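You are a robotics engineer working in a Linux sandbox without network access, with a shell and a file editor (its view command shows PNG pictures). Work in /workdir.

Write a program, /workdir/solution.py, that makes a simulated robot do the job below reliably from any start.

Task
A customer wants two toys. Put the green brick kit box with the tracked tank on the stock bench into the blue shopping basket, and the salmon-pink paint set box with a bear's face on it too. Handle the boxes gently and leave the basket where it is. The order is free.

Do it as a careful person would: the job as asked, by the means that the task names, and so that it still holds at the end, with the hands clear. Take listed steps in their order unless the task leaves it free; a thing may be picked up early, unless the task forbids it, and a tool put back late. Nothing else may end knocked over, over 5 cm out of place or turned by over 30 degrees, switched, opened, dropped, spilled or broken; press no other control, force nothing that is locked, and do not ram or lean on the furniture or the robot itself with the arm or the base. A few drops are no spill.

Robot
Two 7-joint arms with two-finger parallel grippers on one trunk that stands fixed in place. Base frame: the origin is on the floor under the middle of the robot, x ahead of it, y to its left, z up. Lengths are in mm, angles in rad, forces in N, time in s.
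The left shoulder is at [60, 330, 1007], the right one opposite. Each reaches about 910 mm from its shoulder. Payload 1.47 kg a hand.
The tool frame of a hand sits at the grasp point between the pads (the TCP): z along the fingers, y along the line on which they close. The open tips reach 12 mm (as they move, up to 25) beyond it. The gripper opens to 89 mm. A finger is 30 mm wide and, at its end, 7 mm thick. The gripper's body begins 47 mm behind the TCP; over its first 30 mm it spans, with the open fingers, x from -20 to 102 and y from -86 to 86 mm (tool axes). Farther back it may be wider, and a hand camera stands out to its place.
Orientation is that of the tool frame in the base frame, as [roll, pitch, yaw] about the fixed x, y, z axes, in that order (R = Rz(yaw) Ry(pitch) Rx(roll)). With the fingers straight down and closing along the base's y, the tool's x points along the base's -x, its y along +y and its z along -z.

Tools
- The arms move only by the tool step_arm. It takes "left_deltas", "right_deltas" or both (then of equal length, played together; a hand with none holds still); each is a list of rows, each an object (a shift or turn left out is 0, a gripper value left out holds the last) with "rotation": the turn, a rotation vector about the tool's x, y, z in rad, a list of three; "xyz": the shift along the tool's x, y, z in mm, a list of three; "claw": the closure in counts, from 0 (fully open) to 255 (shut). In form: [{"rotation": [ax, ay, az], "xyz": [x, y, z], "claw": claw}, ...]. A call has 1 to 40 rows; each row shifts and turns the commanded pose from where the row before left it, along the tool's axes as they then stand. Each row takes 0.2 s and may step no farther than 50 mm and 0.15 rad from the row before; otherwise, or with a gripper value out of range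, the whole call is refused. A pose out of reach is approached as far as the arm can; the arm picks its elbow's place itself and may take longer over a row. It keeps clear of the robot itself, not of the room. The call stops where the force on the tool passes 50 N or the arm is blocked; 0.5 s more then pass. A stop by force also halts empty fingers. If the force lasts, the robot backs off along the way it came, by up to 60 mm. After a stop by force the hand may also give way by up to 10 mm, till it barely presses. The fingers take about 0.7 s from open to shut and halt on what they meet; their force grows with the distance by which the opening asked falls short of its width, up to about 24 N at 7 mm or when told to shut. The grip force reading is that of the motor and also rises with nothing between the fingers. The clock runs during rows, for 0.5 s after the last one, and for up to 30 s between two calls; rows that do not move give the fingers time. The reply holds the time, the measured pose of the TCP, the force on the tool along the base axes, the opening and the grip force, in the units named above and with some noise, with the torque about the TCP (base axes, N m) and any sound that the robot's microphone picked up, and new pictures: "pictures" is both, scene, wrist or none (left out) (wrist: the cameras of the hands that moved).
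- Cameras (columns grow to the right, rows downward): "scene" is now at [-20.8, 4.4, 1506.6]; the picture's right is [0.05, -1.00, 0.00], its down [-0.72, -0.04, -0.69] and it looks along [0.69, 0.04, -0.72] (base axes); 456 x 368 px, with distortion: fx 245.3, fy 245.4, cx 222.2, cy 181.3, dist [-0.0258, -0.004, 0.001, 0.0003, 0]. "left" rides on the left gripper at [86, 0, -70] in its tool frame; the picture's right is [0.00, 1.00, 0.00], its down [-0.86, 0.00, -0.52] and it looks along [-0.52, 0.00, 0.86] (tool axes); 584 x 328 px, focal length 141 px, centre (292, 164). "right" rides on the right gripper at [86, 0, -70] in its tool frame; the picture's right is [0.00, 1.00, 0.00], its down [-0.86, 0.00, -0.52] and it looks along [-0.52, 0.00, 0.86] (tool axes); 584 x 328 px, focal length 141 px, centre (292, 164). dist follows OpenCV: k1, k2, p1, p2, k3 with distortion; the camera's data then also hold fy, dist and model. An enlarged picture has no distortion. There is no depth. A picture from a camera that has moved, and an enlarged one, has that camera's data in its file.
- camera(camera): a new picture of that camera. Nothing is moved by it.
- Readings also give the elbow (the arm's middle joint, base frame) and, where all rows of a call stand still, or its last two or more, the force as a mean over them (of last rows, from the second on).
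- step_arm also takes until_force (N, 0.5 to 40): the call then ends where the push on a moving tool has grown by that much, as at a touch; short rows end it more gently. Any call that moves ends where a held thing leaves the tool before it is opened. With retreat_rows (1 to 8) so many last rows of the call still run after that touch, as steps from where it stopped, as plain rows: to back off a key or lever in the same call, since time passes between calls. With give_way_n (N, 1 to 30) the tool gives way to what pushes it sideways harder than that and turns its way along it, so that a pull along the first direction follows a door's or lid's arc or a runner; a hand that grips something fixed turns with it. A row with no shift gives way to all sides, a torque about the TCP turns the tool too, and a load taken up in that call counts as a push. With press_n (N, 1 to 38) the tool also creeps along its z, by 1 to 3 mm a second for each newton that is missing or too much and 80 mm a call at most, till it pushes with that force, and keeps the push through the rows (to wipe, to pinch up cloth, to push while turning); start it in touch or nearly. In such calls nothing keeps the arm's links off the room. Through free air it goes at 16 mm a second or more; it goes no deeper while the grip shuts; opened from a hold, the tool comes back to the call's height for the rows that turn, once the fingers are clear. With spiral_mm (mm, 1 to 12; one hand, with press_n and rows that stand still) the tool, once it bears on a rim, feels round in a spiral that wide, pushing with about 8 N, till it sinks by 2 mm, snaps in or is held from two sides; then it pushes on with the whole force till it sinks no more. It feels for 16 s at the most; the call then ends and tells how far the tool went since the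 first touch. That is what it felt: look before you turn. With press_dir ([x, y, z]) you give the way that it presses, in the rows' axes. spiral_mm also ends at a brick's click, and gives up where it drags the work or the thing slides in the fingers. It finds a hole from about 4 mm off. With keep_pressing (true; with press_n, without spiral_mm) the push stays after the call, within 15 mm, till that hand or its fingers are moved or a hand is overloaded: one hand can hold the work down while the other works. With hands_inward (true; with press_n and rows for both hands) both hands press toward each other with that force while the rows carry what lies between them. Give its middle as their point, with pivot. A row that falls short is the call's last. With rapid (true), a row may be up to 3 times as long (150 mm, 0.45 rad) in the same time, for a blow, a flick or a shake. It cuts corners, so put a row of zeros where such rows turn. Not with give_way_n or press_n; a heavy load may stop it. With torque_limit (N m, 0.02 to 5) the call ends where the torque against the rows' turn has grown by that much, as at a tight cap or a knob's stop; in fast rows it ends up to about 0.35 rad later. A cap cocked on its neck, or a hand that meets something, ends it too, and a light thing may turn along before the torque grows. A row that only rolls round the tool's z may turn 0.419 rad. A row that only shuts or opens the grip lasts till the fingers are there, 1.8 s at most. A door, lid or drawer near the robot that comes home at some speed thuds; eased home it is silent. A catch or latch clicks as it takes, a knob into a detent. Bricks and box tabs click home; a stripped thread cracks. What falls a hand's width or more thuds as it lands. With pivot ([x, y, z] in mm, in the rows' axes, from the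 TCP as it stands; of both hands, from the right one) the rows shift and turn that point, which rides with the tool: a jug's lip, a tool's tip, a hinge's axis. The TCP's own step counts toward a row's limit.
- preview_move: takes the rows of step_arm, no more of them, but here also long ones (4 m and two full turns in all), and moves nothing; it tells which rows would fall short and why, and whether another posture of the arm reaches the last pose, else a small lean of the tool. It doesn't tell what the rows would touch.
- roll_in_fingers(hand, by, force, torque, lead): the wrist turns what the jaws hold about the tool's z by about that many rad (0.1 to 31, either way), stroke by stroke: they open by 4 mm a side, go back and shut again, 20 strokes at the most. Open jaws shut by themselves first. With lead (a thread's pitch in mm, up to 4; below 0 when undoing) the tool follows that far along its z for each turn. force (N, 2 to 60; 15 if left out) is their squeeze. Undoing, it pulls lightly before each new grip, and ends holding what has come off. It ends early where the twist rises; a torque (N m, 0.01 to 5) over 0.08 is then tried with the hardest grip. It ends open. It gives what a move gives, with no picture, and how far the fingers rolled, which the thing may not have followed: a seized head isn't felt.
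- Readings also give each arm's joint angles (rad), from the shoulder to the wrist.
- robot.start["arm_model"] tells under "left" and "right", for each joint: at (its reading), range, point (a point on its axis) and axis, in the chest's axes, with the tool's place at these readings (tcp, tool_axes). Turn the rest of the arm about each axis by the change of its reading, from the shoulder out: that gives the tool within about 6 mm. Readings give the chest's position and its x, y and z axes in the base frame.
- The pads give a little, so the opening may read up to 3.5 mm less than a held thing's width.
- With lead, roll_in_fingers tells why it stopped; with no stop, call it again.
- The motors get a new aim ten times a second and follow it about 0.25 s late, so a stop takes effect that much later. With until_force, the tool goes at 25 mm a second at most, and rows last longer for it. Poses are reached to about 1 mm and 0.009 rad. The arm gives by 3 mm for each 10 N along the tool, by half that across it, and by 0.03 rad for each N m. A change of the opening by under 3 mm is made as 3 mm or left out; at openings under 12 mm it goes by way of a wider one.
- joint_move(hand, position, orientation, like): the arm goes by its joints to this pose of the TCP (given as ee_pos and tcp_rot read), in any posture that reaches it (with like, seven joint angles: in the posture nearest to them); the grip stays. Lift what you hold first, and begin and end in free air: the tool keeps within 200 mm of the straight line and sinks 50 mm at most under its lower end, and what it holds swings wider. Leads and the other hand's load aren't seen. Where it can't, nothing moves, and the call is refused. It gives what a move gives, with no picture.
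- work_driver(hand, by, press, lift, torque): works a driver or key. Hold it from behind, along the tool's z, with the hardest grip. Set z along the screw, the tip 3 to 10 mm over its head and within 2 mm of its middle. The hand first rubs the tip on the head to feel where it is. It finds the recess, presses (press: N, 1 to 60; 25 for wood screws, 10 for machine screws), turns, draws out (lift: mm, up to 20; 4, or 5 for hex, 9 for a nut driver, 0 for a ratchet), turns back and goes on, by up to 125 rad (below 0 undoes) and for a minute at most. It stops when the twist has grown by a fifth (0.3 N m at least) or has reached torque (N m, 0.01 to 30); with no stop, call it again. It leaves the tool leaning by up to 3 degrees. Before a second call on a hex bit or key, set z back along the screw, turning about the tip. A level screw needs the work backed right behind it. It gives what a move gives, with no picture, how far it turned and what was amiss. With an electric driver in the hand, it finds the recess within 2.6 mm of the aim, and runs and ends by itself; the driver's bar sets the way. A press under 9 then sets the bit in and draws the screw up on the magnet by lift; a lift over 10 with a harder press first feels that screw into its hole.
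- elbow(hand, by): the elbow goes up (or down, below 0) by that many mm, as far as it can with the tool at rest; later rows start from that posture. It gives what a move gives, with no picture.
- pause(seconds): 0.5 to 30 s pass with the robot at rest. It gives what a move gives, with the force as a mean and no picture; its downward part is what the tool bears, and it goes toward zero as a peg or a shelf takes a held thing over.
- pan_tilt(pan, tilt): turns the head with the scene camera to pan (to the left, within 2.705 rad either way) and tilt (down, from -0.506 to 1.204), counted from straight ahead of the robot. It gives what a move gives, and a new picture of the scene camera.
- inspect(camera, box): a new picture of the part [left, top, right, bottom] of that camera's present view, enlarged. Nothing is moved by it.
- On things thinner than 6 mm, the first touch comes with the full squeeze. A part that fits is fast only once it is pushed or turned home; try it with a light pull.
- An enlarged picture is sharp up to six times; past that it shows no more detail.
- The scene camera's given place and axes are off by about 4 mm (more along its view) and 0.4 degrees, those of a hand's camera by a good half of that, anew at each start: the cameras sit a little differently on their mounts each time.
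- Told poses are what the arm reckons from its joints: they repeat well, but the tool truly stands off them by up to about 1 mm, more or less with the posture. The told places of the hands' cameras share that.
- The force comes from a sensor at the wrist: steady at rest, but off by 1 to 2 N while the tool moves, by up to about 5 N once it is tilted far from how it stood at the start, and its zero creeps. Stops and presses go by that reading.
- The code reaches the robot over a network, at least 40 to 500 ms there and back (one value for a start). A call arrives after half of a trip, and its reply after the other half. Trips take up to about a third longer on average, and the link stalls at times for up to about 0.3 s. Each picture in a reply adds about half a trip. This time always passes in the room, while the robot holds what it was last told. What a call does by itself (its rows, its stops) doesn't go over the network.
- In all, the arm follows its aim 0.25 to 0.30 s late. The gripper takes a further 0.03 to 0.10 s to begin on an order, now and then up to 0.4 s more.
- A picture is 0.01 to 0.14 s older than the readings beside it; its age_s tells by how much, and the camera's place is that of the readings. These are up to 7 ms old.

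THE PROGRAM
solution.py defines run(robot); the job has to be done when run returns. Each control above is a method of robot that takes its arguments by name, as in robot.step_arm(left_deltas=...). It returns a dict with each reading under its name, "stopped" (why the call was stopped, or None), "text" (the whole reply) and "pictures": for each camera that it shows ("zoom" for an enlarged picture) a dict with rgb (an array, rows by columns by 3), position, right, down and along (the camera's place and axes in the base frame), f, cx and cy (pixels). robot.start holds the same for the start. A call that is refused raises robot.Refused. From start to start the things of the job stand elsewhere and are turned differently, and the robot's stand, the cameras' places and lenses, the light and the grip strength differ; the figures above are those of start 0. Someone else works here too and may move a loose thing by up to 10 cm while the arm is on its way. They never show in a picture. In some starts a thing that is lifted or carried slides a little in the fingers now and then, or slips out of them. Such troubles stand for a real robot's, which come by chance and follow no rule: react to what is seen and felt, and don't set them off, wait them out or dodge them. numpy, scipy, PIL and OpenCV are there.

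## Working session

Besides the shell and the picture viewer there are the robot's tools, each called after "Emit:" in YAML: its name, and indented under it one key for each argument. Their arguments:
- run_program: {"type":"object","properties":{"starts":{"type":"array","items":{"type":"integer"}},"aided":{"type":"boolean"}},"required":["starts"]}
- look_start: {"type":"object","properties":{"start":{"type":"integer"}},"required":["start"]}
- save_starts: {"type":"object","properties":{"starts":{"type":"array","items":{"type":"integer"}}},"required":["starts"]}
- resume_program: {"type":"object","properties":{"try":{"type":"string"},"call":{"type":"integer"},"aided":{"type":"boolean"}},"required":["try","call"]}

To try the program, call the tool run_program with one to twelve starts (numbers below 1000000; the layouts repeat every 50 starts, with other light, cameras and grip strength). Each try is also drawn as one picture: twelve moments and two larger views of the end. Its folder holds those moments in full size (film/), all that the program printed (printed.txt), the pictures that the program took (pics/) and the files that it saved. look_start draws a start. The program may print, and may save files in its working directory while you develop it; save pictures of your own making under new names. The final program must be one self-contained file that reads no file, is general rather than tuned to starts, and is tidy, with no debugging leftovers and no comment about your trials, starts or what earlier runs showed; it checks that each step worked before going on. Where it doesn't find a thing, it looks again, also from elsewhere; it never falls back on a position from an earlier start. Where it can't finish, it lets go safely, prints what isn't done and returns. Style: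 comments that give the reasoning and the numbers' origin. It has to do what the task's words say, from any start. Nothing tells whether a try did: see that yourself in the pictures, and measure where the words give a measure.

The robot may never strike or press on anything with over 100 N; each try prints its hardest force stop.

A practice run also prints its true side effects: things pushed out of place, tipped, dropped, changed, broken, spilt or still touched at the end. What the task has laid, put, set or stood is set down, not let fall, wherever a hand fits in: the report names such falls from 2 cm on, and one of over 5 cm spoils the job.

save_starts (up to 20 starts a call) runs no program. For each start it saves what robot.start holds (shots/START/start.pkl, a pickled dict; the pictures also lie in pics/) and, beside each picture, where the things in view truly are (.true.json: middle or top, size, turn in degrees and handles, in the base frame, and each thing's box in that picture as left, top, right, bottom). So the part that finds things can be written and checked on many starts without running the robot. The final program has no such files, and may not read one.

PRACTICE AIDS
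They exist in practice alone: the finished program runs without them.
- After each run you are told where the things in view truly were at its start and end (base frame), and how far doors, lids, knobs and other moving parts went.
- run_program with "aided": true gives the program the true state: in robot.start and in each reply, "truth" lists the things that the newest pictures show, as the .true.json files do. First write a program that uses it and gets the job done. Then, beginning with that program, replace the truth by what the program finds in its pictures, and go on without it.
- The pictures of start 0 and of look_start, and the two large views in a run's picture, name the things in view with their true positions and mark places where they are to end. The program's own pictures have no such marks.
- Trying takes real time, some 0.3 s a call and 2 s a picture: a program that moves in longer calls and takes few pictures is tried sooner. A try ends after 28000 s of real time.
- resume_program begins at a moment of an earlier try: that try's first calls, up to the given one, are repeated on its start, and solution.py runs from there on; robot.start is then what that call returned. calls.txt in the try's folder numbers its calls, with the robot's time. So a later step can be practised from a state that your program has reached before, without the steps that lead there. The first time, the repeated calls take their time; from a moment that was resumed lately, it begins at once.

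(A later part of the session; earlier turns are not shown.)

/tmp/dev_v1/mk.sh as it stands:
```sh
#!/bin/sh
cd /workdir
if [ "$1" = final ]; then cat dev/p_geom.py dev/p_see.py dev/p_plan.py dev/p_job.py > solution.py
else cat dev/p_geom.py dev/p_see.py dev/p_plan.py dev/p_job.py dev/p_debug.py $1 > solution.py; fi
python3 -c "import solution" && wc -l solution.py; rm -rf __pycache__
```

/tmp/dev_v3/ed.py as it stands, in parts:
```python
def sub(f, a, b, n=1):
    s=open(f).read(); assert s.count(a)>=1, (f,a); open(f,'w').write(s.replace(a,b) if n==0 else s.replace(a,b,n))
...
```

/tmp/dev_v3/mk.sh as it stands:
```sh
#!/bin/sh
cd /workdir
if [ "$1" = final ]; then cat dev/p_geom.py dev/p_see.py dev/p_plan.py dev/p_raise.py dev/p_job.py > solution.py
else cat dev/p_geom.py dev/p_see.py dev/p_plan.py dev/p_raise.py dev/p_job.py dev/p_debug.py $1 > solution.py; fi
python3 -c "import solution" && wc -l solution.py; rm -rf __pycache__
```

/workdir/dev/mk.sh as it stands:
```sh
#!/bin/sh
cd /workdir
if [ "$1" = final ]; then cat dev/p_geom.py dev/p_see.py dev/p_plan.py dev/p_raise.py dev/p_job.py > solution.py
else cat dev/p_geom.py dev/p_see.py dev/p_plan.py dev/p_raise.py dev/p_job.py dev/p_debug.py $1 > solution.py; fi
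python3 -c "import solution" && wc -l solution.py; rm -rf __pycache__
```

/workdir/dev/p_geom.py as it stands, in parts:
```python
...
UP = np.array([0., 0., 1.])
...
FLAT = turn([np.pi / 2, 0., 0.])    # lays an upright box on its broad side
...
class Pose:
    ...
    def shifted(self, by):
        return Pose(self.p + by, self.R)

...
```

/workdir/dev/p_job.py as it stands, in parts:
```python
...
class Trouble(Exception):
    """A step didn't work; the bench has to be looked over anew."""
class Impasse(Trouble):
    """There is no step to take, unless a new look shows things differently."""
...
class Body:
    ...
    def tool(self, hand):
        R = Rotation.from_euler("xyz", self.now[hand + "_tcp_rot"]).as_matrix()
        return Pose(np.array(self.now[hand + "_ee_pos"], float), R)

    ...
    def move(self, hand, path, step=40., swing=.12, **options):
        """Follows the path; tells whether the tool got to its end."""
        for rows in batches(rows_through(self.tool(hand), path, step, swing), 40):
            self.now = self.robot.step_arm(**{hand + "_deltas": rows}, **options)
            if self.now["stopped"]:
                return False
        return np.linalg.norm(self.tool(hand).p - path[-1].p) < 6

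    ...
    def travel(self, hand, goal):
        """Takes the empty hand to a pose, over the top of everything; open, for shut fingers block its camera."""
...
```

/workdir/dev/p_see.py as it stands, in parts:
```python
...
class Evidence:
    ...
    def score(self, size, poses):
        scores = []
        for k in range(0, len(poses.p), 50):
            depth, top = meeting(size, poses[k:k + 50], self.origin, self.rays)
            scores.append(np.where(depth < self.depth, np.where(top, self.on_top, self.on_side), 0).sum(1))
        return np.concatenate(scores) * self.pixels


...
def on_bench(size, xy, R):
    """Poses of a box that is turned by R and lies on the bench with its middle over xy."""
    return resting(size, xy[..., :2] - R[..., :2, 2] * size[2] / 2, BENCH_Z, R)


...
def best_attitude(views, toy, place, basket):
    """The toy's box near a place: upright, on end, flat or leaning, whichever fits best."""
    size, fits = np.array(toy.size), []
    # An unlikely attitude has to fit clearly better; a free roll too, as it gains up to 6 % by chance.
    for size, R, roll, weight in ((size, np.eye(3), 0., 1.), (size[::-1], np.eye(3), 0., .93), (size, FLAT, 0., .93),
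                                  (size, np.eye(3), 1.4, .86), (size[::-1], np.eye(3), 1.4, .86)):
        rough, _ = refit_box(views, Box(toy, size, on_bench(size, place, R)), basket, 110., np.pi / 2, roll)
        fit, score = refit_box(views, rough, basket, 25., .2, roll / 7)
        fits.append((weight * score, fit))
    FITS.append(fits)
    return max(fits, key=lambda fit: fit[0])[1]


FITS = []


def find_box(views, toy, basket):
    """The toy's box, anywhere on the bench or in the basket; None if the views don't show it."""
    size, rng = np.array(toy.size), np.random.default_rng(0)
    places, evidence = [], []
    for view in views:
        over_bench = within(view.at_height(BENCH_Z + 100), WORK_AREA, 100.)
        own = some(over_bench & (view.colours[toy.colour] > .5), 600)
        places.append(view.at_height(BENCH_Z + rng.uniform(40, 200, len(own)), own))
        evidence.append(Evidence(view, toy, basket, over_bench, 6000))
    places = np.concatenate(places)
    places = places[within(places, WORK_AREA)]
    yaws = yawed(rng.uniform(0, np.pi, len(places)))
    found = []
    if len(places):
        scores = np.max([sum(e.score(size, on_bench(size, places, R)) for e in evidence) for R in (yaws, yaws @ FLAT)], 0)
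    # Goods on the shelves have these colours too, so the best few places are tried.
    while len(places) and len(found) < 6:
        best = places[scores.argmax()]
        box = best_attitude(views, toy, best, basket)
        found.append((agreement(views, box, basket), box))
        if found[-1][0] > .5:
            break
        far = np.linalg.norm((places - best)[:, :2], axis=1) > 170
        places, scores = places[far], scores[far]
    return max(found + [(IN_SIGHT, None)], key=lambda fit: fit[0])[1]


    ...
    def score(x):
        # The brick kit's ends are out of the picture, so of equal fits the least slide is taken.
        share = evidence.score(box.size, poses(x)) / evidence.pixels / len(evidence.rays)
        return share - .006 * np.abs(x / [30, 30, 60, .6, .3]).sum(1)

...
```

```bash
cd /workdir && cat dev/p_job.py
```

```text
# ---------------------------------------------------------------------------
# Moving
# ---------------------------------------------------------------------------
PAD_CORNERS = np.array([[-15., 0., 18.], [15., 0., 18.]])      # in the tool frame, at a box's width
CLEAR_Z = RIM_Z + 90.       # with the TCP this high, the whole hand passes over everything
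PARK_JOINTS = [-.6, -.6, 0, 1.9, 0, 1.4, -.6]       # elbow up, all joints far from their stops


class Trouble(Exception):
    """A step didn't work; the bench has to be looked over anew."""


class Impasse(Trouble):
    """There is no step to take, unless a new look shows things differently."""


def rows_through(start, path, step, swing):
    """step_arm's rows for straight moves through the poses of a path."""
    rows, at = [], start
    for goal in path:
        rotvec = Rotation.from_matrix(at.R.T @ goal.R).as_rotvec()
        count = int(max(np.linalg.norm(goal.p - at.p) / step, np.linalg.norm(rotvec) / swing)) + 1
        for k in range(count):
            axes = at.R @ turn(rotvec * k / count)
            rows.append({"xyz": ((goal.p - at.p) @ axes / count).tolist(), "rotation": (rotvec / count).tolist()})
        at = goal
    return rows


def glide(start, goal, hand, count=6):
    """Tool poses from start to goal that turn the way round on which the last joint has no stop."""
    def split(tool):
        back = -tool.R[:, 2]
        lean = np.cross(UP, back) / np.sinc(np.arccos(np.clip(back[2], -1, 1)) / np.pi)
        level = Pose(tool.p, turn(-lean) @ tool.R)
        outward = np.arctan2(*(tool.p - SHOULDER[hand])[1::-1])
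        return np.concatenate([tool.p, lean, [outward + wrap(level.yaw - outward)]])

    x = np.linspace(split(start), split(goal), count + 1)[1:]
    return Pose(x[:, :3], turn(x[:, 3:6]) @ yawed(x[:, 6]) @ FLIP)


def viewpoint(target, hand):
    """A pose from which the hand's camera looks down on a place, as steeply as the reach allows."""
    toward = (target - SHOULDER[hand]) * [1, 1, 0]
    # The camera sits 86 ahead of the TCP and looks 31 degrees back from the fingers.
    tool = Pose(np.append(target[:2], RIM_Z + 200), pointing(np.arctan2(toward[1], toward[0]), .7))
    return drawn_in(tool.shifted(-50 * unit(toward)), hand)


class Body:
    """The robot, with its latest readings."""

    def __init__(self, robot):
        self.robot, self.now = robot, robot.start
        # At the start all three cameras see the bare bench.
        self.wood = {name: View(picture).wood for name, picture in robot.start["pictures"].items()}

    def tool(self, hand):
        R = Rotation.from_euler("xyz", self.now[hand + "_tcp_rot"]).as_matrix()
        return Pose(np.array(self.now[hand + "_ee_pos"], float), R)

    def look(self, camera):
        return View(self.robot.camera(camera=camera)["pictures"][camera], self.wood.get(camera))

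    def look_with_head(self, pan=0., tilt=.75):
        self.now = self.robot.pan_tilt(pan=pan, tilt=tilt)
        return View(self.now["pictures"]["scene"], self.wood.get("scene"))

    def look_from_above(self, place, hand=None):
        hand = hand or nearer_hand(place)
        self.park(OTHER_HAND[hand])
        self.travel(hand, viewpoint(place, hand))
        return self.look(hand)

    def move(self, hand, path, step=40., swing=.12, **options):
        """Follows the path; tells whether the tool got to its end."""
        for rows in batches(rows_through(self.tool(hand), path, step, swing), 40):
            self.now = self.robot.step_arm(**{hand + "_deltas": rows}, **options)
            if self.now["stopped"]:
                return False
        return np.linalg.norm(self.tool(hand).p - path[-1].p) < 6

    def reaches(self, hand, path):
        """Whether the arm could follow the path; nothing moves."""
        rows = rows_through(self.tool(hand), path, 1000., np.pi)
        return "fall short" not in self.robot.preview_move(**{hand + "_deltas": rows})["text"]

    def fingers(self, hand, opening):
        claw = round(255 * max(1 - opening / FULL_OPENING, 0))
        self.now = self.robot.step_arm(**{hand + "_deltas": [{"claw": claw}]})

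    def load(self, hand):
        return -self.now[hand + "_wrist_force"][2]

    def grips(self, hand, box):
        return abs(self.now[hand + "_grip_width"] - box.size[1]) < 6

    def travel(self, hand, goal):
        """Takes the empty hand to a pose, over the top of everything; open, for shut fingers block its camera."""
        if self.now[hand + "_grip_width"] < FULL_OPENING - 3:
            self.fingers(hand, FULL_OPENING)
        start = self.tool(hand)
        rise = max(CLEAR_Z - goal.p[2], 0) * UP
        over = drawn_in(goal.shifted(rise), hand)
        return self.move(hand, [drawn_in(pose, hand) for pose in glide(start, over, hand)] + [goal])

    def withdraw(self, hand):
        """Takes the fingers off whatever is between them, the way they came, and up."""
        start = self.tool(hand)
        if start.p[2] < CLEAR_Z - 10:
            off = drawn_in(backed_off(start, 60.), hand)
            self.move(hand, [off], step=15.)
            self.move(hand, [drawn_in(off.shifted(max(CLEAR_Z - off.p[2], 0) * UP), hand)])

    def park(self, hand):
        """Takes the hand out to the side, where the head sees past it."""
        goal = Pose(np.array([330., np.copysign(520., SHOULDER[hand][1]), 1270.]), pointing(0., .4))
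        if np.linalg.norm(self.tool(hand).p - goal.p) < 10:
            return
        self.withdraw(hand)
        if self.tool(hand).p[2] < CLEAR_Z + 60:
            self.travel(hand, goal)
        try:
            self.now = self.robot.joint_move(hand=hand, position=goal.p.tolist(), like=PARK_JOINTS,
                                             orientation=Rotation.from_matrix(goal.R).as_euler("xyz").tolist())
        except self.robot.Refused:
            self.travel(hand, goal)


# ---------------------------------------------------------------------------
# The job
# ---------------------------------------------------------------------------
TOYS = (BRICK_KIT, PAINT_SET)       # the long box first: it has the fewer places in the basket
ROUNDS = 16                         # steps with one toy before it is given up
LOOKOUTS = np.array([[x, y, BENCH_Z] for y in (-350., 350.) for x in (400., 800.)])


def apart(box, other):
    """How far a box's corners are from those of the other; a half turn makes no difference."""
    return np.linalg.norm(box.corners[:, None] - other.corners, axis=-1).min(1).max()


class Job:
    def __init__(self, robot):
        self.body = Body(robot)
        self.basket = None
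        self.boxes = {}
        self.rounds_left = dict.fromkeys(TOYS, ROUNDS)

    def run(self):
        """Looks, takes one step with the next toy, and looks again, till both are seen in the basket."""
        while True:
            self.survey()
            toy = self.next_toy()
            if toy is None:
                break
            self.rounds_left[toy] -= 1
            try:
                self.advance(toy)
            except Trouble as trouble:
                print("Looking again:", trouble)
                if isinstance(trouble, Impasse):
                    self.rounds_left[toy] -= ROUNDS // 3
        for hand in SHOULDER:
            self.body.park(hand)
        for toy in self.missing():
            print(f"Not done: the {toy.name} is not in the basket.")

    def advance(self, toy):
        if toy not in self.boxes:
            raise Impasse(f"the {toy.name if self.basket else 'basket'} isn't in sight")
        if self.boxes[toy].stands:
            self.deliver(toy)
        else:
            self.stand_up(toy)

    def next_toy(self):
        return next((toy for toy in self.missing() if self.rounds_left[toy] > 0), None)

    def missing(self):
        return [toy for toy in TOYS if toy not in self.boxes or not self.basket.holds(self.boxes[toy])]

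    def others(self, toy):
        return [box for box in self.boxes.values() if box.toy is not toy]

    def survey(self):
        """Finds the basket and the boxes anew: with the head, then from above the basket and the next box."""
        body = self.body
        hand = "right" if self.next_toy() is BRICK_KIT else "left"
        self.boxes = {}
        for side in SHOULDER:
            body.park(side)
        for pan in (0., .5, -.5):
            views = [body.look_with_head(pan)]
            self.basket = find_basket(views[0])
            if self.basket:
                break
        else:
            return
        views.append(body.look_from_above(self.basket.pose.p, hand))
        self.basket, _ = fit_handles(handle_points(views[1]), self.basket.pose, 25., .08)
        self.find(TOYS, views)
        toy = self.next_toy()
        if toy in self.boxes:
            self.find([toy], views + [body.look_from_above(self.boxes[toy].middle)])
        if toy and toy not in self.boxes:
            self.find([toy], views + [body.look_from_above(place) for place in LOOKOUTS])

    def find(self, toys, views):
        found = {**self.boxes, **{toy: find_box(views, toy, self.basket) for toy in toys}}
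        self.boxes = {toy: box for toy, box in found.items() if box}

    def stand_up(self, toy):
        """One step toward standing a fallen box up: a push toward the bench's edge, or raising it there."""
        box, obstacles = self.boxes[toy], [self.basket] + self.others(toy)
        if abs(box.pose.R[2, 1]) < np.cos(.14):
            raise Impasse(f"the {toy.name} rests on something that a push would drag along")
        slab, hand = as_slab(box), nearer_hand(box.middle)
        # From over the bench, so that the cupboard's wooden front isn't taken for its top.
        view = self.body.look_from_above(np.array([430., box.middle[1], BENCH_Z]))
        edge, clutter = bench_around(view, box)
        path, cost = best_push(slab, hand, obstacles, edge, clutter)
        if raising_costs(slab.size, slab.pose, hand, edge) < cost:
            self.swing(hand, *swing_up(slab, hand, obstacles))
        elif path is not None:
            self.push(hand, path)
        else:
            raise Impasse(f"the {toy.name} lies where it can't be stood up")

    def push(self, hand, path):
        body = self.body
        if not (body.travel(hand, path[0]) and body.move(hand, [path[2]], until_force=4)):
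            raise Trouble("the fingers didn't get down behind the fallen box")
        slid = body.move(hand, list(path[3:-2]), until_force=8)      # a box slides at 2 N
        body.move(hand, [body.tool(hand).shifted(path.p[-1] - path.p[-3])], until_force=8)
        if not slid:
            raise Trouble("the fallen box doesn't slide")

    def swing(self, hand, box, grip, path):
        body = self.body
        aside = grip.shifted(-65 * grip.R[:, 2])
        above = aside.shifted((RIM_Z - BENCH_Z) * UP)
        if not (body.travel(hand, above) and body.reaches(hand, [aside, grip, *path])):
            raise Impasse("the hand doesn't reach the fallen box's corner")
        if not body.move(hand, [aside, grip], until_force=4):
            raise Trouble("the fingers didn't get round the fallen box's corner")
        body.fingers(hand, 0.)
        raised = body.grips(hand, box) and body.move(hand, list(path), step=15., swing=.06)
        if raised:
            body.move(hand, [path[-1].shifted(-35 * UP)], until_force=6)
        elif body.grips(hand, box):
            body.move(hand, [*path[path.p[:, 2] < body.tool(hand).p[2]][::-1], grip], step=15., swing=.06)
        body.fingers(hand, FULL_OPENING)
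        if not raised:
            raise Trouble("the fallen box didn't come up")

    def deliver(self, toy):
        plan = self.approach(toy)
        pick = plan.pick
        carry = Carry(self.body, pick, replace(self.boxes[toy], pose=pick.pose), self.basket)
        try:
            carry.lift()
            carry.cross(plan.pose, plan.shape)
            self.check_basket(pick.hand)
            carry.set_down(plan.pose, plan.shape)
        except Trouble:
            carry.put_back()
            raise
        self.boxes[toy] = replace(carry.box, pose=plan.pose)

    def approach(self, toy):
        """Brings the open fingers astride the box; returns the plan for it."""
        body = self.body
        for _ in range(4):
            box = self.boxes[toy]
            plan = best_plan(box, self.basket, self.others(toy))
            if plan is None:
                raise Impasse(f"the {toy.name} can't be brought into the basket from where it is")
            hand, grip = plan.pick.hand, plan.pick.pose @ plan.pick.hold
            body.park(OTHER_HAND[hand])
            if not body.travel(hand, drawn_in(backed_off(grip, 110.), hand)):
                raise Trouble("the hand didn't get over the box")
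            # From here the hand's camera tells the box's place to about 3 mm.
            views = [body.look(hand)]
            seen, _ = refit_box(views, box, self.basket, 25., .2)
            if agreement(views, seen, self.basket) < IN_SIGHT:
                raise Trouble(f"the {toy.name} is no longer where it was")
            self.boxes[toy] = seen
            if apart(seen, box) < 5:
                break
        else:
            raise Trouble(f"the {toy.name} doesn't stay in one place")
        if abs(wrap(2 * (plan.pick.pose.yaw - box.pose.yaw))) < .1:
            body.fingers(hand, box.size[1] + PICK_GAP)
        if not (body.move(hand, [drawn_in(backed_off(grip, 65.), hand)]) and body.move(hand, [grip], until_force=4)):
            raise Trouble("the fingers met something on their way down")
        views = [body.look(hand)]
        if agreement(views, box, self.basket) < IN_SIGHT:
            raise Trouble(f"the {toy.name} is not between the fingers")
        return plan

    def check_basket(self, hand):
        points = np.concatenate([handle_points(self.body.look(camera)) for camera in ("scene", hand)])
        _, here = fit_handles(points, self.basket.pose, 10., .03)
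        _, elsewhere = fit_handles(points, self.basket.pose, 110., .6)
        if elsewhere > 1.2 * here:
            raise Trouble("the basket has been moved")


class Carry:
    """One box on its way in one hand."""

    def __init__(self, body, pick, box, basket):
        self.body, self.pick, self.hand, self.basket = body, pick, pick.hand, basket
        self.box, self.hold = box, pick.hold
        self.first_sight = None
        self.has_crossed = False

    def held(self):
        return replace(self.box, pose=self.body.tool(self.hand) @ self.hold.inverse())

    def column(self, spot, shape):
        return column(self.box.size, spot[None], SHAPES[[shape]], self.hand)[0, 0]

    def stations_below(self, way):
        return 1 + np.searchsorted(way.p[1:-1, 2], self.held().pose.p[2])

    def follow(self, poses, **options):
        """Takes the box through these poses; tells whether it got to the last."""
        arrived = self.body.move(self.hand, list(poses @ self.hold), **options)
        if not self.body.grips(self.hand, self.box):
            raise Trouble(f"the {self.box.toy.name} slipped out")
        return arrived

    def check_grip(self):
        """Sees how the box has slid in the fingers since they shut on it; under 6 mm is the fit's own noise."""
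        tool = self.body.tool(self.hand)
        seen = refit_held(self.body.look(self.hand), self.held(), tool, self.basket)
        sight = seen.pose.inverse() @ tool
        if self.first_sight is None:
            self.first_sight = sight
        hold = sight @ self.first_sight.inverse() @ self.pick.hold
        if apart(replace(seen, pose=tool @ hold.inverse()), self.held()) > 6:
            self.hold = hold

    def lift(self):
        """Grips the box, feels its weight 15 mm up, and takes it to the top of its column."""
        body, hand, toy = self.body, self.hand, self.box.toy
        unloaded = body.load(hand)
        body.fingers(hand, 0.)
        if not body.grips(hand, self.box):
            body.fingers(hand, FULL_OPENING)
            raise Trouble(f"the fingers missed the {toy.name}")
        self.check_grip()
        way = self.column(self.pick.pose, self.pick.shape)
        self.follow(way[:1].shifted(15 * UP), step=8.)
        # The reading may be 1 N off, so a third of the weight tells.
        if body.load(hand) - unloaded < toy.weight / 3 or not self.follow(way[1:], step=25.):
            raise Trouble(f"the {toy.name} didn't come up")
        self.check_grip()
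        # The pads begin 25 or more down the box. With under 15 left, one more slide would lose it.
        if self.box.size[2] - self.hold.place(PAD_CORNERS)[:, 2].min() < 15:
            raise Trouble(f"the {toy.name} has slid to the fingers' ends")

    def cross(self, spot, shape):
        """Takes the box to the top of a spot's column, with its lowest corner above the rim."""
        self.has_crossed = True
        top = self.column(spot, shape)[-1]
        poses = glide(self.body.tool(self.hand), top @ self.hold, self.hand) @ self.hold.inverse()
        if not self.follow(resting(self.box.size, poses.p, CARRY_Z, poses.R), step=30., swing=.08):
            raise Trouble(f"the {self.box.toy.name} didn't get over its place")
        self.check_grip()

    def set_down(self, spot, shape):
        """Lowers the box till it is felt to stand, and lets go; if it doesn't stand, it goes up again."""
        way = self.column(spot, shape)[np.r_[0, :len(STATIONS)]]
        way.p[0, 2] -= 40       # a station under the floor, so that it is the touch that ends the move
        early = np.inf
        for _ in range(3):
            self.follow(way[:self.stations_below(way)][::-1], until_force=5)
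            before, early = early, self.held().corners[:, 2].min() - spot.p[2]
            # An early touch may be one of the sloping wall; from there another push goes on down.
            if early < 8 or early > before - 3:
                break
        # A box that has slid on the way down stands early, by 35 mm at the most: the pads' depth.
        if not self.body.now["stopped"] or early > 35:
            self.follow(way[self.stations_below(way):], step=25.)
            raise Trouble(f"the {self.box.toy.name} didn't come to stand")
        self.let_go()

    def let_go(self):
        self.body.fingers(self.hand, self.box.size[1] + RELEASE_GAP)
        self.body.withdraw(self.hand)

    def put_back(self):
        """After trouble: a box that is still held goes back to where it stood, or else straight down."""
        body, hand = self.body, self.hand
        try:
            if body.grips(hand, self.box):
                if self.has_crossed:
                    self.cross(self.pick.pose, self.pick.shape)
                self.set_down(self.pick.pose, self.pick.shape)
        except Trouble:
            if body.grips(hand, self.box):
                height = self.held().corners[:, 2].min() - BENCH_Z
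                body.move(hand, [body.tool(hand).shifted(-(height + 40) * UP)], until_force=5)
                self.let_go()
        body.withdraw(hand)


def run(robot):
    Job(robot).run()
```

```bash
cd /workdir && cat dev/x_off.py dev/x_drop.py dev/p_debug.py dev/ed.py dev/summ.sh; ls runs | tail -30
```

```text
# ---- experiment: push a box off the packs with rising fingers ----
def _packs():
    print('PACKS', ' | '.join(f"{k[:6]} {[int(x) for x in v['centre']]} {v['yaw']:.0f} t{v['tilt']}" for k, v in TRUTH.items() if k.startswith(('brick', 'sticky', 'blow', 'bouncy'))))
def _run(robot):
    body = Body(robot); hand = 'right'
    for h in SHOULDER: body.park(h)
    body.look_with_head(); _packs()
    T = TRUTH['brick kit box']; top = T['foot_top_z'][1]
    slab = upright(*T['centre'][:2], 800., np.radians(T['yaw']))
    normals = slab.R @ np.array([[1, 0, 0], [0, 1, 0], [-1, 0, 0], [0, -1, 0]], float).T
    k = np.argmin(normals[1]); n = normals[:, k]; half = (140, 100)[k % 2]
    yaw = np.arctan2(n[1], n[0]); print('face', k, n, 'top', top)
    R = pointing(yaw, 0.)
    start = Pose(slab.p + n * (half + 15 + 12) + (top - 800 - 38) * UP, R)
    body.travel(hand, start.shifted(180 * UP)); body.look(hand)
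    body.move(hand, [start], until_force=4)
    here = body.tool(hand)
    end = Pose(start.p - 120 * n, R); end.p[2] = top + 2
    body.move(hand, [here.shifted(3 * UP), end], until_force=10)
    body.move(hand, [body.tool(hand).shifted(20 * n), body.tool(hand).shifted(20 * n + 150 * UP)])
    body.park(hand); body.look_with_head(); body.look_from_above(np.array([560., -480, 800])); _packs()

# practice only: let a box fall on purpose somewhere on its way, to see what states that leaves
def _run(robot):
    rng = np.random.default_rng(int(robot.start['pictures']['scene']['rgb'].sum()))
    job = Job(robot); body = job.body
    job.survey()
    toy = TOYS[rng.integers(2)]
    for _ in range(5):
        try:
            if toy is PAINT_SET and BRICK_KIT in job.missing():
                job.deliver(BRICK_KIT); job.survey()
            plan = job.approach(toy); pick = plan.pick; hand = pick.hand
            c = Carry(body, pick, replace(job.boxes[toy], pose=pick.pose), job.basket)
            c.lift()
            break
        except Trouble as t:
            print('Looking again', t); job.survey()
    top = c.column(plan.pose, plan.shape)[-1]
    poses = glide(body.tool(hand), top @ c.hold, hand) @ c.hold.inverse()
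    poses = resting(c.box.size, poses.p, CARRY_Z, poses.R)
    rows = rows_through(body.tool(hand), list(poses @ c.hold), 30., .08)
    f = rng.uniform(.45 if toy is BRICK_KIT else .05, 1.); k = min(int(f * len(rows)), len(rows) - 1)
    print('DROP', toy.colour, 'at %.2f' % f)
    rows[k]['claw'] = 0
    body.now = robot.step_arm(**{hand + '_deltas': rows[:k + 2]})
    robot.pause(seconds=2)
    for h in SHOULDER: body.park(h)
    body.look_with_head()
    for h in SHOULDER:
        body.travel(h, viewpoint(job.basket.pose.p, h)); body.look(h); body.park(h)
    robot.camera(camera='scene')


# ---- development instrumentation (not part of the final program) ----
import pickle, time, traceback
np.set_printoptions(precision=1, suppress=True)
LOG, TRUTH = [], {}
class Spy:
    def __init__(s, robot):
        s.r, s.start, s.Refused = robot, robot.start, robot.Refused
        s.now = robot.start; s.n = 0
        s.note('start', {}, robot.start)
    def note(s, name, kw, r):
        import sys as _s
        f = _s._getframe(2); st = []
        while f and len(st) < 5:
            st.append(f.f_code.co_name); f = f.f_back
        tag = '<'.join(x for x in st if x not in ('move', 'run', 'follow', 'look', 'deliver', '<module>', '<listcomp>'))
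        for t in r.get('truth', []): TRUTH[t['name']] = t
        if 'clock' in r and 'left_ee_pos' in r: s.now = r
        if r.get('pictures'):
            LOG.append(dict(tag=tag, n=s.n, pictures=r['pictures'], truth=dict(TRUTH), seen=[t['name'] for t in r.get('truth', [])],
                            now={k: v for k, v in s.now.items() if k not in ('pictures', 'truth', 'arm_model')}))
        hands = [h for h in SHOULDER if (h + '_deltas' in kw or kw.get('hand') == h) and name != 'preview_move']
        for h in hands:
            print(f"{s.n:3d} {r['clock']:6.1f} {h[0]} {tag[:26]:26s}", np.round(r[h+'_ee_pos']).astype(int).tolist(), 'F', r[h+'_wrist_force'], 'w', r[h+'_grip_width'], r[h+'_finger_force'],
                  'el', np.round(r[h+'_elbow']).astype(int).tolist(), 'q7 %.1f' % r[h+'_joint angles'][6], r['stopped'] or '', *[l for l in r['text'].split('\n') if 'sound' in l or 'short' in l])
        if 'truth' in r and r.get('pictures') and name != 'start':
            print('        truth', [(t['name'][:5], t['centre'], t['yaw'], t['tilt']) for t in r['truth'] if 'kit' in t['name'] or 'shopping' in t['name']])
    def __getattr__(s, name):
        def call(**kw):
            r = getattr(s.r, name)(**kw); s.n += 1
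            s.note(name, kw, r); return r
        return call
def _d(b): return 'None' if b is None else f"{b.middle if isinstance(b, Box) else b.pose.p} yaw {np.degrees(b.pose.yaw):.1f} tilt {np.degrees(np.arccos(np.clip(b.pose.R[2,2],-1,1))):.0f}" + (f" h{b.size[2]:.0f}" if isinstance(b, Box) else '')
def _wrap(owner, name, after):
    fn = owner[name] if isinstance(owner, dict) else getattr(owner, name)
    def w(*a, **k):
        r = fn(*a, **k); after(r, *a); return r
    if isinstance(owner, dict): owner[name] = w
    else: setattr(owner, name, w)
_wrap(Job, 'survey', lambda r, j: print('SURVEY basket', _d(j.basket), *['| ' + t.colour + ' ' + _d(b) for t, b in j.boxes.items()]))
_wrap(globals(), 'agreement', lambda r, v, b, k: r > .2 and print(f'        agree {r:.2f} {b.toy.colour} {len(v)}v', _d(b)))
_wrap(globals(), 'fit_handles', lambda r, p, g, *a: a[1] != np.pi / 6 and print(f'        handles {r[1]:.0f}/{len(p)}', _d(r[0])))
_wrap(globals(), 'best_plan', lambda p, box, k, o: p and print('PLAN', box.toy.colour, p.pick.hand, 'cost %.1f/%.1f' % (p.pick.cost, p.cost), 'tilt', np.degrees(np.arccos(-p.pick.hold.R[2, 2])).round(), p.pick.hold.p.round(), 'askew', wrap(2 * (p.pick.pose.yaw - box.pose.yaw)).round(2) / 2, (SHAPES[[p.pick.shape, p.shape]] * [57.3, 57.3, 1]).round().tolist(), (k.pose.inverse() @ p.pose).p.round()[:2], np.degrees((k.pose.inverse() @ p.pose).yaw).round()))
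_wrap(Carry, 'check_grip', lambda r, c: print('        grip slid', c.hold.p - c.pick.hold.p, 'turn %.1f' % np.degrees(Rotation.from_matrix(c.hold.R @ c.pick.hold.R.T).as_rotvec()[1]), 'low %.0f' % c.held().corners[:, 2].min(), _d(c.held())))
_wrap(globals(), 'best_push', lambda r, slab, hand, o, edge, cl: print('PLAN push', _d(slab), 'edge %.0f' % edge, 'now %.1f' % raising_costs(slab.size, slab.pose, hand, edge), 'push %.1f' % r[1], r[0] and (r[0].p[2], r[0].p[-3], np.degrees([r[0][0].yaw, r[0][-1].yaw, np.arccos(min(1, -r[0].R[0, 2, 2]))]))))
_run = run
def run(robot):
    try:
        _run(Spy(robot))
    except Exception:
        traceback.print_exc(file=__import__('sys').stdout)
    finally:
        pickle.dump(LOG, open('log2.pkl', 'wb'))
        print('\n' * 3 + ' ' * 3000)
def sub(f, a, b, n=1):
    s=open(f).read(); assert s.count(a)>=1, (f,a); open(f,'w').write(s.replace(a,b) if n==0 else s.replace(a,b,n))
P='dev/p_plan.py'; G='dev/p_geom.py'; J='dev/p_job.py'; S='dev/p_see.py'; D='dev/p_debug.py'
#!/bin/bash
# compact digest of runs: plans, slides, troubles
for d in $(ls -dv runs/$1*); do echo "== $d"; python3 - "$d" <<'PY'
import sys,re
last=None
for l in open(sys.argv[1]+'/printed.txt'):
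    l=l.rstrip()
    if l.startswith('PLAN'):
        k=re.sub(r'cost \S+','',l)
        if k!=last: print('  ',re.sub(r'\s+',' ',l)[5:].replace('.0','')[:110])
        last=k
    elif l.startswith(('Looking','Not done','Traceback','DROP')) or 'Error' in l: print('  !!',l[:150])
    elif 'left the tool' in l or 'sound' in l or 'short' in l or 'blocked' in l: print('  **',re.sub(r'\s+',' ',l)[:60],'…',l[-70:])
    elif 'grip slid' in l and '[0. 0. 0.]' not in l:
        k=l.split('low')[0]
        if k!=last: print('   ~',re.sub(r'\s+',' ',l)[:52])
        last=k
PY
done
032_start159
032_start160
032_start161
032_start162
032_start166
033_start160
033_start207
033_start210
033_start211
033_start212
033_start213
033_start214
033_start215
033_start216
033_start217
033_start218
033_start219
034_start201
034_start203
034_start207
034_start209
034_start210
034_start253
034_start257
034_start264
035_start257
036_start257
037_start257
038_start101
039_start113
```

```bash
cd /workdir && cat runs/034_start257/printed.txt | head -120; ls runs/034_start257
```

```text
  1    3.4 l park<survey<w              [330, 520, 1270] F [-0.9, -0.3, 0.1] w 88.8 0.0 el [-43, 280, 1282] q7 -0.6 
  2    6.3 r park<survey<w              [330, -520, 1270] F [0.0, -0.2, -0.5] w 88.8 0.1 el [-43, -280, 1282] q7 -0.6 
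        truth [('brick', [478.0, -302.0, 900.0], -141.0, 0), ('shopp', [878.0, 14.0, 908.0], 88.0, 0), ('craft', [458.0, 249.0, 905.0], 170.0, 0)]
  4   12.4 r travel<look_from_above<sur [727, -46, 1230] F [-0.1, -0.1, -0.3] w 88.8 0.1 el [242, -286, 1239] q7 0.1 
        truth [('brick', [478.0, -302.0, 900.0], -141.0, 0), ('shopp', [878.0, 14.0, 908.0], 88.0, 0), ('craft', [458.0, 249.0, 905.0], 170.0, 0)]
        handles 994/1173 [875.5  15.4 803. ] yaw 87.6 tilt 0
        agree 0.57 green 2v [ 473.7 -302.4  900. ] yaw 39.4 tilt 0 h200
        agree 0.68 salmon 2v [455.4 249.3 905. ] yaw -9.5 tilt 0 h210
  6   28.9 r travel<look_from_above<sur [424, -307, 1229] F [0.1, -0.4, -0.3] w 88.8 0.0 el [-116, -272, 1240] q7 -0.2 
        truth [('brick', [478.0, -302.0, 900.0], -141.0, 0), ('shopp', [878.0, 14.0, 908.0], 88.0, 0), ('craft', [458.0, 249.0, 905.0], 170.0, 0)]
        agree 0.70 green 3v [ 476.6 -301.1  900. ] yaw 39.4 tilt 0 h200
SURVEY basket [875.5  15.4 803. ] yaw 87.6 tilt 0 | green [ 476.6 -301.1  900. ] yaw 39.4 tilt 0 h200 | salmon [455.4 249.3 905. ] yaw -9.5 tilt 0 h210
PLAN green right cost 7.2/19.6 tilt 53.0 [-50.   0. 197.] askew 0.0 [[0.0, 0.0, 0.0], [0.0, 20.0, 0.0]] [-33.  -0.] -30.0
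  8   47.9 r travel<approach<advance    [399, -364, 1096] F [-0.1, 0.0, -0.1] w 88.8 0.0 el [-155, -375, 1208] q7 -1.2 
        truth [('brick', [478.0, -302.0, 900.0], -141.0, 0), ('shopp', [878.0, 14.0, 908.0], 88.0, 0), ('craft', [458.0, 249.0, 905.0], 170.0, 0)]
        agree 0.94 green 1v [ 479.  -301.2  900. ] yaw 39.4 tilt 0 h200
 10   49.5 r fingers<approach<advance   [399, -364, 1096] F [-0.1, 0.0, -0.1] w 84.0 0.0 el [-155, -375, 1208] q7 -1.2 
 11   50.6 r approach<advance           [415, -352, 1054] F [0.0, -0.3, -0.5] w 84.0 0.2 el [-141, -390, 1219] q7 -1.3 
 12   53.8 r approach<advance           [438, -332, 997] F [0.0, -0.1, -0.1] w 84.0 0.1 el [-103, -421, 1239] q7 -1.4 
        truth [('brick', [478.0, -302.0, 900.0], -141.0, 0), ('shopp', [878.0, 14.0, 908.0], 88.0, 0), ('craft', [458.0, 249.0, 905.0], 170.0, 0)]
        agree 0.89 green 1v [ 476.6 -301.1  900. ] yaw 39.4 tilt 0 h200
 14   56.0 r fingers<lift<advance       [438, -333, 998] F [0.4, 0.1, 2.9] w 59.2 27.9 el [-102, -421, 1239] q7 -1.4 
        truth [('brick', [477.0, -301.0, 900.0], -141.0, 0), ('shopp', [878.0, 14.0, 908.0], 88.0, 0), ('craft', [458.0, 249.0, 905.0], 170.0, 0)]
        grip slid [0. 0. 0.] turn 0.0 low 801 [ 477.1 -300.6  901. ] yaw 39.6 tilt 0 h200
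 16   57.6 r lift<advance               [437, -333, 1011] F [-0.3, -0.3, -4.4] w 59.2 27.8 el [-109, -415, 1236] q7 -1.4 
 17   60.9 r lift<advance               [438, -333, 1250] F [-0.2, -0.1, -0.2] w 0.0 13.3 el [-105, -381, 1249] q7 -0.9 stopped in row 14 (right hand): the held thing left the tool; the commanded pose is now the measured one
Looking again: the brick kit box slipped out
 18   62.6 r park<survey<w              [330, -520, 1270] F [-0.2, -0.5, -0.4] w 0.0 22.5 el [-43, -280, 1282] q7 -0.6 
        truth [('brick', [562.0, -400.0, 845.0], -142.0, 90), ('shopp', [878.0, 14.0, 908.0], 88.0, 0), ('craft', [458.0, 249.0, 905.0], 170.0, 0)]
 20   65.4 r fingers<travel<look_from_a [330, -520, 1270] F [0.2, -0.5, -0.3] w 88.8 0.1 el [-43, -280, 1282] q7 -0.6 
 21   70.0 r travel<look_from_above<sur [729, -48, 1232] F [-0.1, -0.3, 0.2] w 88.8 0.0 el [242, -287, 1239] q7 0.1 
        truth [('brick', [562.0, -400.0, 845.0], -142.0, 90), ('shopp', [878.0, 14.0, 908.0], 88.0, 0), ('craft', [458.0, 249.0, 905.0], 170.0, 0)]
        handles 988/1173 [876.1  15.3 803. ] yaw -92.4 tilt 0
        agree 0.71 green 2v [ 567. -414.  830.] yaw 42.8 tilt 90 h200
        agree 0.78 salmon 2v [453.7 248.9 905. ] yaw -8.6 tilt 0 h210
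 23   83.8 r travel<look_from_above<sur [518, -407, 1229] F [-0.1, -0.3, -0.2] w 88.8 0.1 el [-25, -277, 1287] q7 -0.1 
        truth [('brick', [562.0, -400.0, 845.0], -142.0, 90), ('shopp', [878.0, 14.0, 908.0], 88.0, 0), ('craft', [458.0, 249.0, 905.0], 170.0, 0)]
        agree 0.68 green 3v [ 557.9 -397.7  850.1] yaw -52.1 tilt 98 h280
SURVEY basket [876.1  15.3 803. ] yaw -92.4 tilt 0 | green [ 557.9 -397.7  850.1] yaw -52.1 tilt 98 h280 | salmon [453.7 248.9 905. ] yaw -8.6 tilt 0 h210
Looking again: the brick kit box rests on something that a push would drag along
 25   94.8 r park<survey<w              [330, -521, 1270] F [0.5, 0.2, -0.2] w 88.8 0.1 el [-44, -279, 1281] q7 -0.7 
        truth [('brick', [562.0, -400.0, 845.0], -142.0, 90), ('shopp', [878.0, 14.0, 908.0], 88.0, 0), ('craft', [458.0, 249.0, 905.0], 170.0, 0)]
 27  100.9 r travel<look_from_above<sur [730, -48, 1230] F [-0.3, -0.2, 0.1] w 88.8 0.1 el [244, -286, 1237] q7 0.1 
        truth [('brick', [562.0, -400.0, 845.0], -142.0, 90), ('shopp', [878.0, 14.0, 908.0], 88.0, 0), ('craft', [458.0, 249.0, 905.0], 170.0, 0)]
        handles 988/1170 [875.9  15.1 803. ] yaw 87.6 tilt 0
        agree 0.65 green 2v [ 556.4 -404.3  860.8] yaw 42.6 tilt 71 h200
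        agree 0.74 salmon 2v [454.9 249.3 905. ] yaw -9.0 tilt 0 h210
 29  118.1 r travel<look_from_above<sur [507, -397, 1230] F [0.3, 0.0, -0.1] w 88.8 0.0 el [-36, -276, 1284] q7 -0.1 
        truth [('brick', [562.0, -400.0, 845.0], -142.0, 90), ('shopp', [878.0, 14.0, 908.0], 88.0, 0), ('craft', [458.0, 249.0, 905.0], 170.0, 0)]
        agree 0.65 green 3v [ 566.  -406.1  830. ] yaw 41.5 tilt 90 h200
SURVEY basket [875.9  15.1 803. ] yaw 87.6 tilt 0 | green [ 566.  -406.1  830. ] yaw 41.5 tilt 90 h200 | salmon [454.9 249.3 905. ] yaw -9.0 tilt 0 h210
 31  131.8 r travel<look_from_above<sta [381, -395, 1230] F [0.6, 0.0, -0.2] w 88.8 0.1 el [-128, -238, 1219] q7 -0.2 
        truth [('brick', [562.0, -400.0, 845.0], -142.0, 90), ('shopp', [878.0, 14.0, 908.0], 88.0, 0), ('craft', [458.0, 249.0, 905.0], 170.0, 0)]
PLAN push [ 566.  -406.1  830. ] yaw 41.5 tilt 0 h60 edge 299 now inf push 19.2 (array([ 678.4, -490.2,  855.7]), array([ 486.7, -286.6,  855.7]), array([-48.5, -10.5,  20. ]))
 33  139.6 r travel<push<stand_up<advan [679, -491, 1057] F [0.0, -0.2, -0.1] w 88.8 0.1 el [199, -390, 1264] q7 0.9 
 34  148.4 r push<stand_up<advance      [677, -490, 862] F [-0.1, 0.1, 0.4] w 88.8 0.0 el [235, -411, 1234] q7 1.1 stopped in row 6 (right hand): the force on the tool changed by as much as was asked; the commanded pose now lies on the row's line, as far along as the tool got
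Looking again: the fingers didn't get down behind the fallen box
 35  149.9 r withdraw<park<survey<w     [671, -482, 921] F [-0.1, -0.2, -0.5] w 88.8 0.0 el [212, -399, 1254] q7 1.0 
 36  151.7 r withdraw<park<survey<w     [671, -482, 1121] F [-0.3, -0.3, 0.5] w 88.8 0.0 el [199, -380, 1265] q7 0.8 
 37  155.0 r travel<park<survey<w       [330, -519, 1272] F [-0.2, -0.4, -0.2] w 88.8 0.0 el [-22, -258, 1284] q7 -0.7 
 38  156.1 r park<survey<w              [330, -520, 1270] F [-0.1, -0.4, 0.0] w 88.8 0.1 el [-42, -279, 1282] q7 -0.6 
        truth [('brick', [562.0, -400.0, 845.0], -142.0, 90), ('shopp', [878.0, 14.0, 908.0], 88.0, 0), ('craft', [458.0, 249.0, 905.0], 170.0, 0)]
 40  162.1 r travel<look_from_above<sur [730, -46, 1231] F [0.1, -0.5, -0.1] w 88.8 0.0 el [245, -285, 1236] q7 0.1 
        truth [('brick', [562.0, -400.0, 845.0], -142.0, 90), ('shopp', [878.0, 14.0, 908.0], 88.0, 0), ('craft', [458.0, 249.0, 905.0], 170.0, 0)]
        handles 990/1167 [875.7  15.1 803. ] yaw 87.6 tilt 0
        agree 0.71 green 2v [ 567.5 -414.3  830. ] yaw 43.0 tilt 90 h200
        agree 0.75 salmon 2v [455.  249.5 905. ] yaw -8.9 tilt 0 h210
 42  177.7 r travel<look_from_above<sur [518, -407, 1229] F [0.1, -0.3, -0.1] w 88.8 0.0 el [-27, -279, 1287] q7 -0.1 
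        truth [('brick', [562.0, -400.0, 845.0], -142.0, 90), ('shopp', [878.0, 14.0, 908.0], 88.0, 0), ('craft', [458.0, 249.0, 905.0], 170.0, 0)]
        agree 0.64 green 3v [ 566.4 -410.4  830. ] yaw 43.1 tilt 90 h200
SURVEY basket [875.7  15.1 803. ] yaw 87.6 tilt 0 | green [ 566.4 -410.4  830. ] yaw 43.1 tilt 90 h200 | salmon [455.  249.5 905. ] yaw -8.9 tilt 0 h210
 44  189.4 r travel<look_from_above<sta [382, -400, 1231] F [0.0, -0.6, -0.5] w 88.8 0.1 el [-127, -238, 1219] q7 -0.2 
        truth [('brick', [562.0, -400.0, 845.0], -142.0, 90), ('shopp', [878.0, 14.0, 908.0], 88.0, 0), ('craft', [458.0, 249.0, 905.0], 170.0, 0)]
PLAN push [ 566.4 -410.4  830. ] yaw 43.1 tilt 0 h60 edge 299 now inf push 24.4 (array([ 681.1, -491.3,  855.7]), array([ 483.7, -293.1,  855.7]), array([-46.9,  -8.9,  20. ]))
 46  202.9 r travel<push<stand_up<advan [680, -491, 1054] F [0.1, -0.1, -0.7] w 88.8 0.1 el [201, -391, 1262] q7 0.8 
 47  211.6 r push<stand_up<advance      [682, -491, 863] F [-0.5, -0.3, 0.4] w 88.8 0.6 el [237, -408, 1233] q7 1.0 stopped in row 5 (right hand): the force on the tool changed by as much as was asked; the commanded pose now lies on the row's line, as far along as the tool got
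Looking again: the fingers didn't get down behind the fallen box
 48  213.0 r withdraw<park<survey<w     [674, -484, 922] F [-0.3, -0.2, -0.4] w 88.8 0.0 el [213, -396, 1254] q7 1.0 
 49  214.7 r withdraw<park<survey<w     [675, -484, 1120] F [0.4, 0.1, -0.9] w 88.8 0.0 el [201, -379, 1264] q7 0.8 
 50  218.1 r travel<park<survey<w       [330, -520, 1271] F [0.0, -0.5, -0.4] w 88.8 0.0 el [-26, -261, 1284] q7 -0.7 
 51  219.2 r park<survey<w              [330, -520, 1270] F [0.3, -0.2, -0.4] w 88.8 0.1 el [-40, -278, 1282] q7 -0.7 
        truth [('brick', [562.0, -400.0, 845.0], -142.0, 90), ('shopp', [878.0, 14.0, 908.0], 88.0, 0), ('craft', [458.0, 249.0, 905.0], 170.0, 0)]
 53  225.0 r travel<look_from_above<sur [730, -48, 1229] F [0.0, 0.2, -0.5] w 88.8 0.1 el [245, -287, 1236] q7 0.1 
        truth [('brick', [562.0, -400.0, 845.0], -142.0, 90), ('shopp', [878.0, 14.0, 908.0], 88.0, 0), ('craft', [458.0, 249.0, 905.0], 170.0, 0)]
        handles 1000/1177 [876.3  15.8 803. ] yaw -92.4 tilt 0
        agree 0.70 green 2v [ 568.2 -413.5  830. ] yaw 45.4 tilt 90 h200
        agree 0.76 salmon 2v [454.8 249.5 905. ] yaw -9.4 tilt 0 h210
 55  238.7 r travel<look_from_above<sur [517, -405, 1231] F [0.1, -0.1, -0.2] w 88.8 0.1 el [-27, -279, 1287] q7 -0.1 
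        truth [('brick', [562.0, -400.0, 845.0], -142.0, 90), ('shopp', [878.0, 14.0, 908.0], 88.0, 0), ('craft', [458.0, 249.0, 905.0], 170.0, 0)]
        agree 0.64 green 3v [ 563.8 -406.4  830. ] yaw 39.5 tilt 90 h200
SURVEY basket [876.3  15.8 803. ] yaw -92.4 tilt 0 | green [ 563.8 -406.4  830. ] yaw 39.5 tilt 90 h200 | salmon [454.8 249.5 905. ] yaw -9.4 tilt 0 h210
 57  253.0 r travel<look_from_above<sta [381, -396, 1230] F [0.3, -0.1, -0.4] w 88.8 0.0 el [-128, -237, 1218] q7 -0.2 
        truth [('brick', [562.0, -400.0, 845.0], -142.0, 90), ('shopp', [878.0, 14.0, 908.0], 88.0, 0), ('craft', [458.0, 249.0, 905.0], 170.0, 0)]
PLAN push [ 563.8 -406.4  830. ] yaw 39.5 tilt 0 h60 edge 299 now inf push 13.6 (array([ 673.2, -494.4,  855.7]), array([ 488.7, -284.1,  855.7]), array([-50.5, -12.5,  20. ]))
 59  260.5 r travel<push<stand_up<advan [674, -494, 1057] F [0.0, -0.4, 0.3] w 88.8 0.4 el [198, -386, 1265] q7 0.9 
 60  269.3 r push<stand_up<advance      [672, -494, 863] F [0.0, 0.1, 1.0] w 88.8 0.3 el [232, -412, 1236] q7 1.1 stopped in row 6 (right hand): the force on the tool changed by as much as was asked; the commanded pose now lies on the row's line, as far along as the tool got
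Looking again: the fingers didn't get down behind the fallen box
 61  270.9 r withdraw<park<survey<w     [665, -486, 921] F [-0.4, -0.6, -0.1] w 88.8 0.1 el [209, -399, 1256] q7 1.0 
 62  272.7 r withdraw<park<survey<w     [666, -486, 1120] F [-0.1, 0.0, 0.4] w 88.8 0.0 el [197, -381, 1266] q7 0.8 
 63  276.0 r travel<park<survey<w       [330, -520, 1270] F [0.0, 0.1, -0.5] w 88.8 0.1 el [-24, -259, 1283] q7 -0.7 
 64  277.1 r park<survey<w              [330, -520, 1270] F [-0.1, -0.1, -0.7] w 88.8 0.1 el [-42, -279, 1282] q7 -0.7 
        truth [('brick', [562.0, -400.0, 845.0], -142.0, 90), ('shopp', [878.0, 14.0, 908.0], 88.0, 0), ('craft', [458.0, 249.0, 905.0], 170.0, 0)]
 66  283.3 r travel<look_from_above<sur [730, -48, 1229] F [-0.5, 0.4, -0.3] w 88.8 0.0 el [244, -287, 1237] q7 0.1 
        truth [('brick', [562.0, -400.0, 845.0], -142.0, 90), ('shopp', [878.0, 14.0, 908.0], 88.0, 0), ('craft', [458.0, 249.0, 905.0], 170.0, 0)]
        handles 997/1171 [876.1  15.2 803. ] yaw 87.7 tilt 0
        agree 0.69 green 2v [ 569.6 -411.4  830. ] yaw 41.1 tilt 90 h200
        agree 0.73 salmon 2v [455.9 250.  905. ] yaw -9.2 tilt 0 h210
 68  303.5 r travel<look_from_above<sur [519, -404, 1230] F [-0.1, 0.3, -0.4] w 88.8 0.0 el [-25, -279, 1288] q7 -0.1 
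        truth [('brick', [562.0, -400.0, 845.0], -142.0, 90), ('shopp', [878.0, 14.0, 908.0], 88.0, 0), ('craft', [458.0, 249.0, 905.0], 170.0, 0)]
        agree 0.65 green 3v [ 564.  -404.2  830. ] yaw 39.0 tilt 90 h200
SURVEY basket [876.1  15.2 803. ] yaw 87.7 tilt 0 | green [ 564.  -404.2  830. ] yaw 39.0 tilt 90 h200 | salmon [455.9 250.  905. ] yaw -9.2 tilt 0 h210
 70  318.1 r travel<look_from_above<sta [381, -395, 1230] F [0.2, 0.0, -0.6] w 88.8 0.0 el [-129, -239, 1218] q7 -0.2 
        truth [('brick', [562.0, -400.0, 845.0], -142.0, 90), ('shopp', [878.0, 14.0, 908.0], 88.0, 0), ('craft', [458.0, 249.0, 905.0], 170.0, 0)]
PLAN push [ 564.  -404.2  830. ] yaw 39.0 tilt 0 h60 edge 299 now inf push 10.1 (array([ 672.6, -493.2,  855.7]), array([ 490.1, -281.3,  855.7]), array([-51., -13.,  20.]))
 72  325.6 r travel<push<stand_up<advan [673, -492, 1056] F [-0.1, -0.1, -0.6] w 88.8 0.0 el [196, -390, 1265] q7 0.9 
 73  334.4 r push<stand_up<advance      [672, -493, 862] F [0.2, -0.1, 1.0] w 88.8 0.5 el [233, -412, 1235] q7 1.1 stopped in row 6 (right hand): the force on the tool changed by as much as was asked; the commanded pose now lies on the row's line, as far along as the tool got
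Looking again: the fingers didn't get down behind the fallen box
 74  336.1 r withdraw<park<survey<w     [666, -485, 921] F [0.1, -0.3, -0.6] w 88.8 0.1 el [209, -399, 1255] q7 1.1 
 75  337.9 r withdraw<park<survey<w     [666, -484, 1121] F [0.0, 0.1, 0.2] w 88.8 0.0 el [197, -380, 1266] q7 0.8 
 76  341.2 r travel<park<survey<w       [331, -521, 1270] F [0.0, -0.3, -0.6] w 88.8 0.1 el [-22, -259, 1284] q7 -0.7 
calls.txt
film
film.png
log2.pkl
pics
printed.txt
solution.py
```

```bash
cd /workdir && cp -r dev /tmp/dev_v4 && python3 - <<'E'
import sys; sys.path.insert(0,'dev')
from ed import *
sub(J,'''        if not (body.travel(hand, path[0]) and body.move(hand, [path[2]], until_force=4)):
            raise Trouble("the fingers didn't get down behind the fallen box")
        slid =''','''        if not body.travel(hand, path[0]):
            raise Trouble("the hand didn't get over the fallen box")
        if not body.move(hand, [path[2]], until_force=4):
            # The fingers reach 30 down the box's side, so they can also push from just above a flat thing.
            early = body.tool(hand).p[2] - path.p[2, 2]
            if early > 15:
                raise Impasse("the fingers don't get down behind the fallen box")
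            path = path.shifted((early + 5) * UP)
            body.move(hand, [path[2]])
        slid =''')
sub(S,'''    FITS.append(fits)
''','')
sub(S,'''FITS = []


''','')
sub(S,'''        scores = np.max([sum(e.score(size, on_bench(size, places, R)) for e in evidence) for R in (yaws, yaws @ FLAT)], 0)
''','''        poses = (on_bench(size, places, R) for R in (yaws, yaws @ FLAT))
        scores = np.max([sum(e.score(size, pose) for e in evidence) for pose in poses], 0)
''')
E
grep -n FITS dev/*.py; dev/mk.sh; grep -n . runs/034_start257/calls.txt | sed -n 15,26p
```

```text
dev/t_fall.py:18:            FITS.clear(); t0=time.time(); box=find_box(vs,toy,k); t=b['truth'][NAME[toy]]
dev/t_fall.py:20:            fits=next((f for f in FITS if any(b_ is box for _,b_ in f)),FITS[-1]); others=[agreement(vs,max(f,key=lambda x:x[0])[1],k) for f in FITS if f is not fits]; top=max(s for s,_ in fits)
dev/t_fall.py:22:            out.append((odd,f"{n[:3]}_{n[9:]:3s} {b['n']:3d} {cam[0]} {toy.colour[0]} true tilt {t['tilt']:2d} in={int(k.beyond_wall(np.array(t['centre']))<0)} err {d.round().astype(int)} "+('' if box is None else f'lean {90-tilt(box):2.0f} h{box.size[2]:.0f} ag {agreement(vs,box,k):.2f} ')+' '.join('%.2f'%(s/top) for s,_ in fits)+f' n{len(FITS)} {max(others+[0]):.2f}', fits[0][0]/max(s for s,_ in fits[1:]), 0 if box is None else agreement(vs,box,k)))
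1338 solution.py
15:15 56.1 s camera
16:16 57.6 s step_arm
17:17 60.9 s step_arm
18:18 62.6 s joint_move
19:19 63.7 s pan_tilt
20:20 65.4 s step_arm
21:21 70.0 s step_arm
22:22 70.2 s camera
23:23 83.8 s step_arm
24:24 83.9 s camera
25:25 94.8 s joint_move
26:26 96.0 s pan_tilt
```

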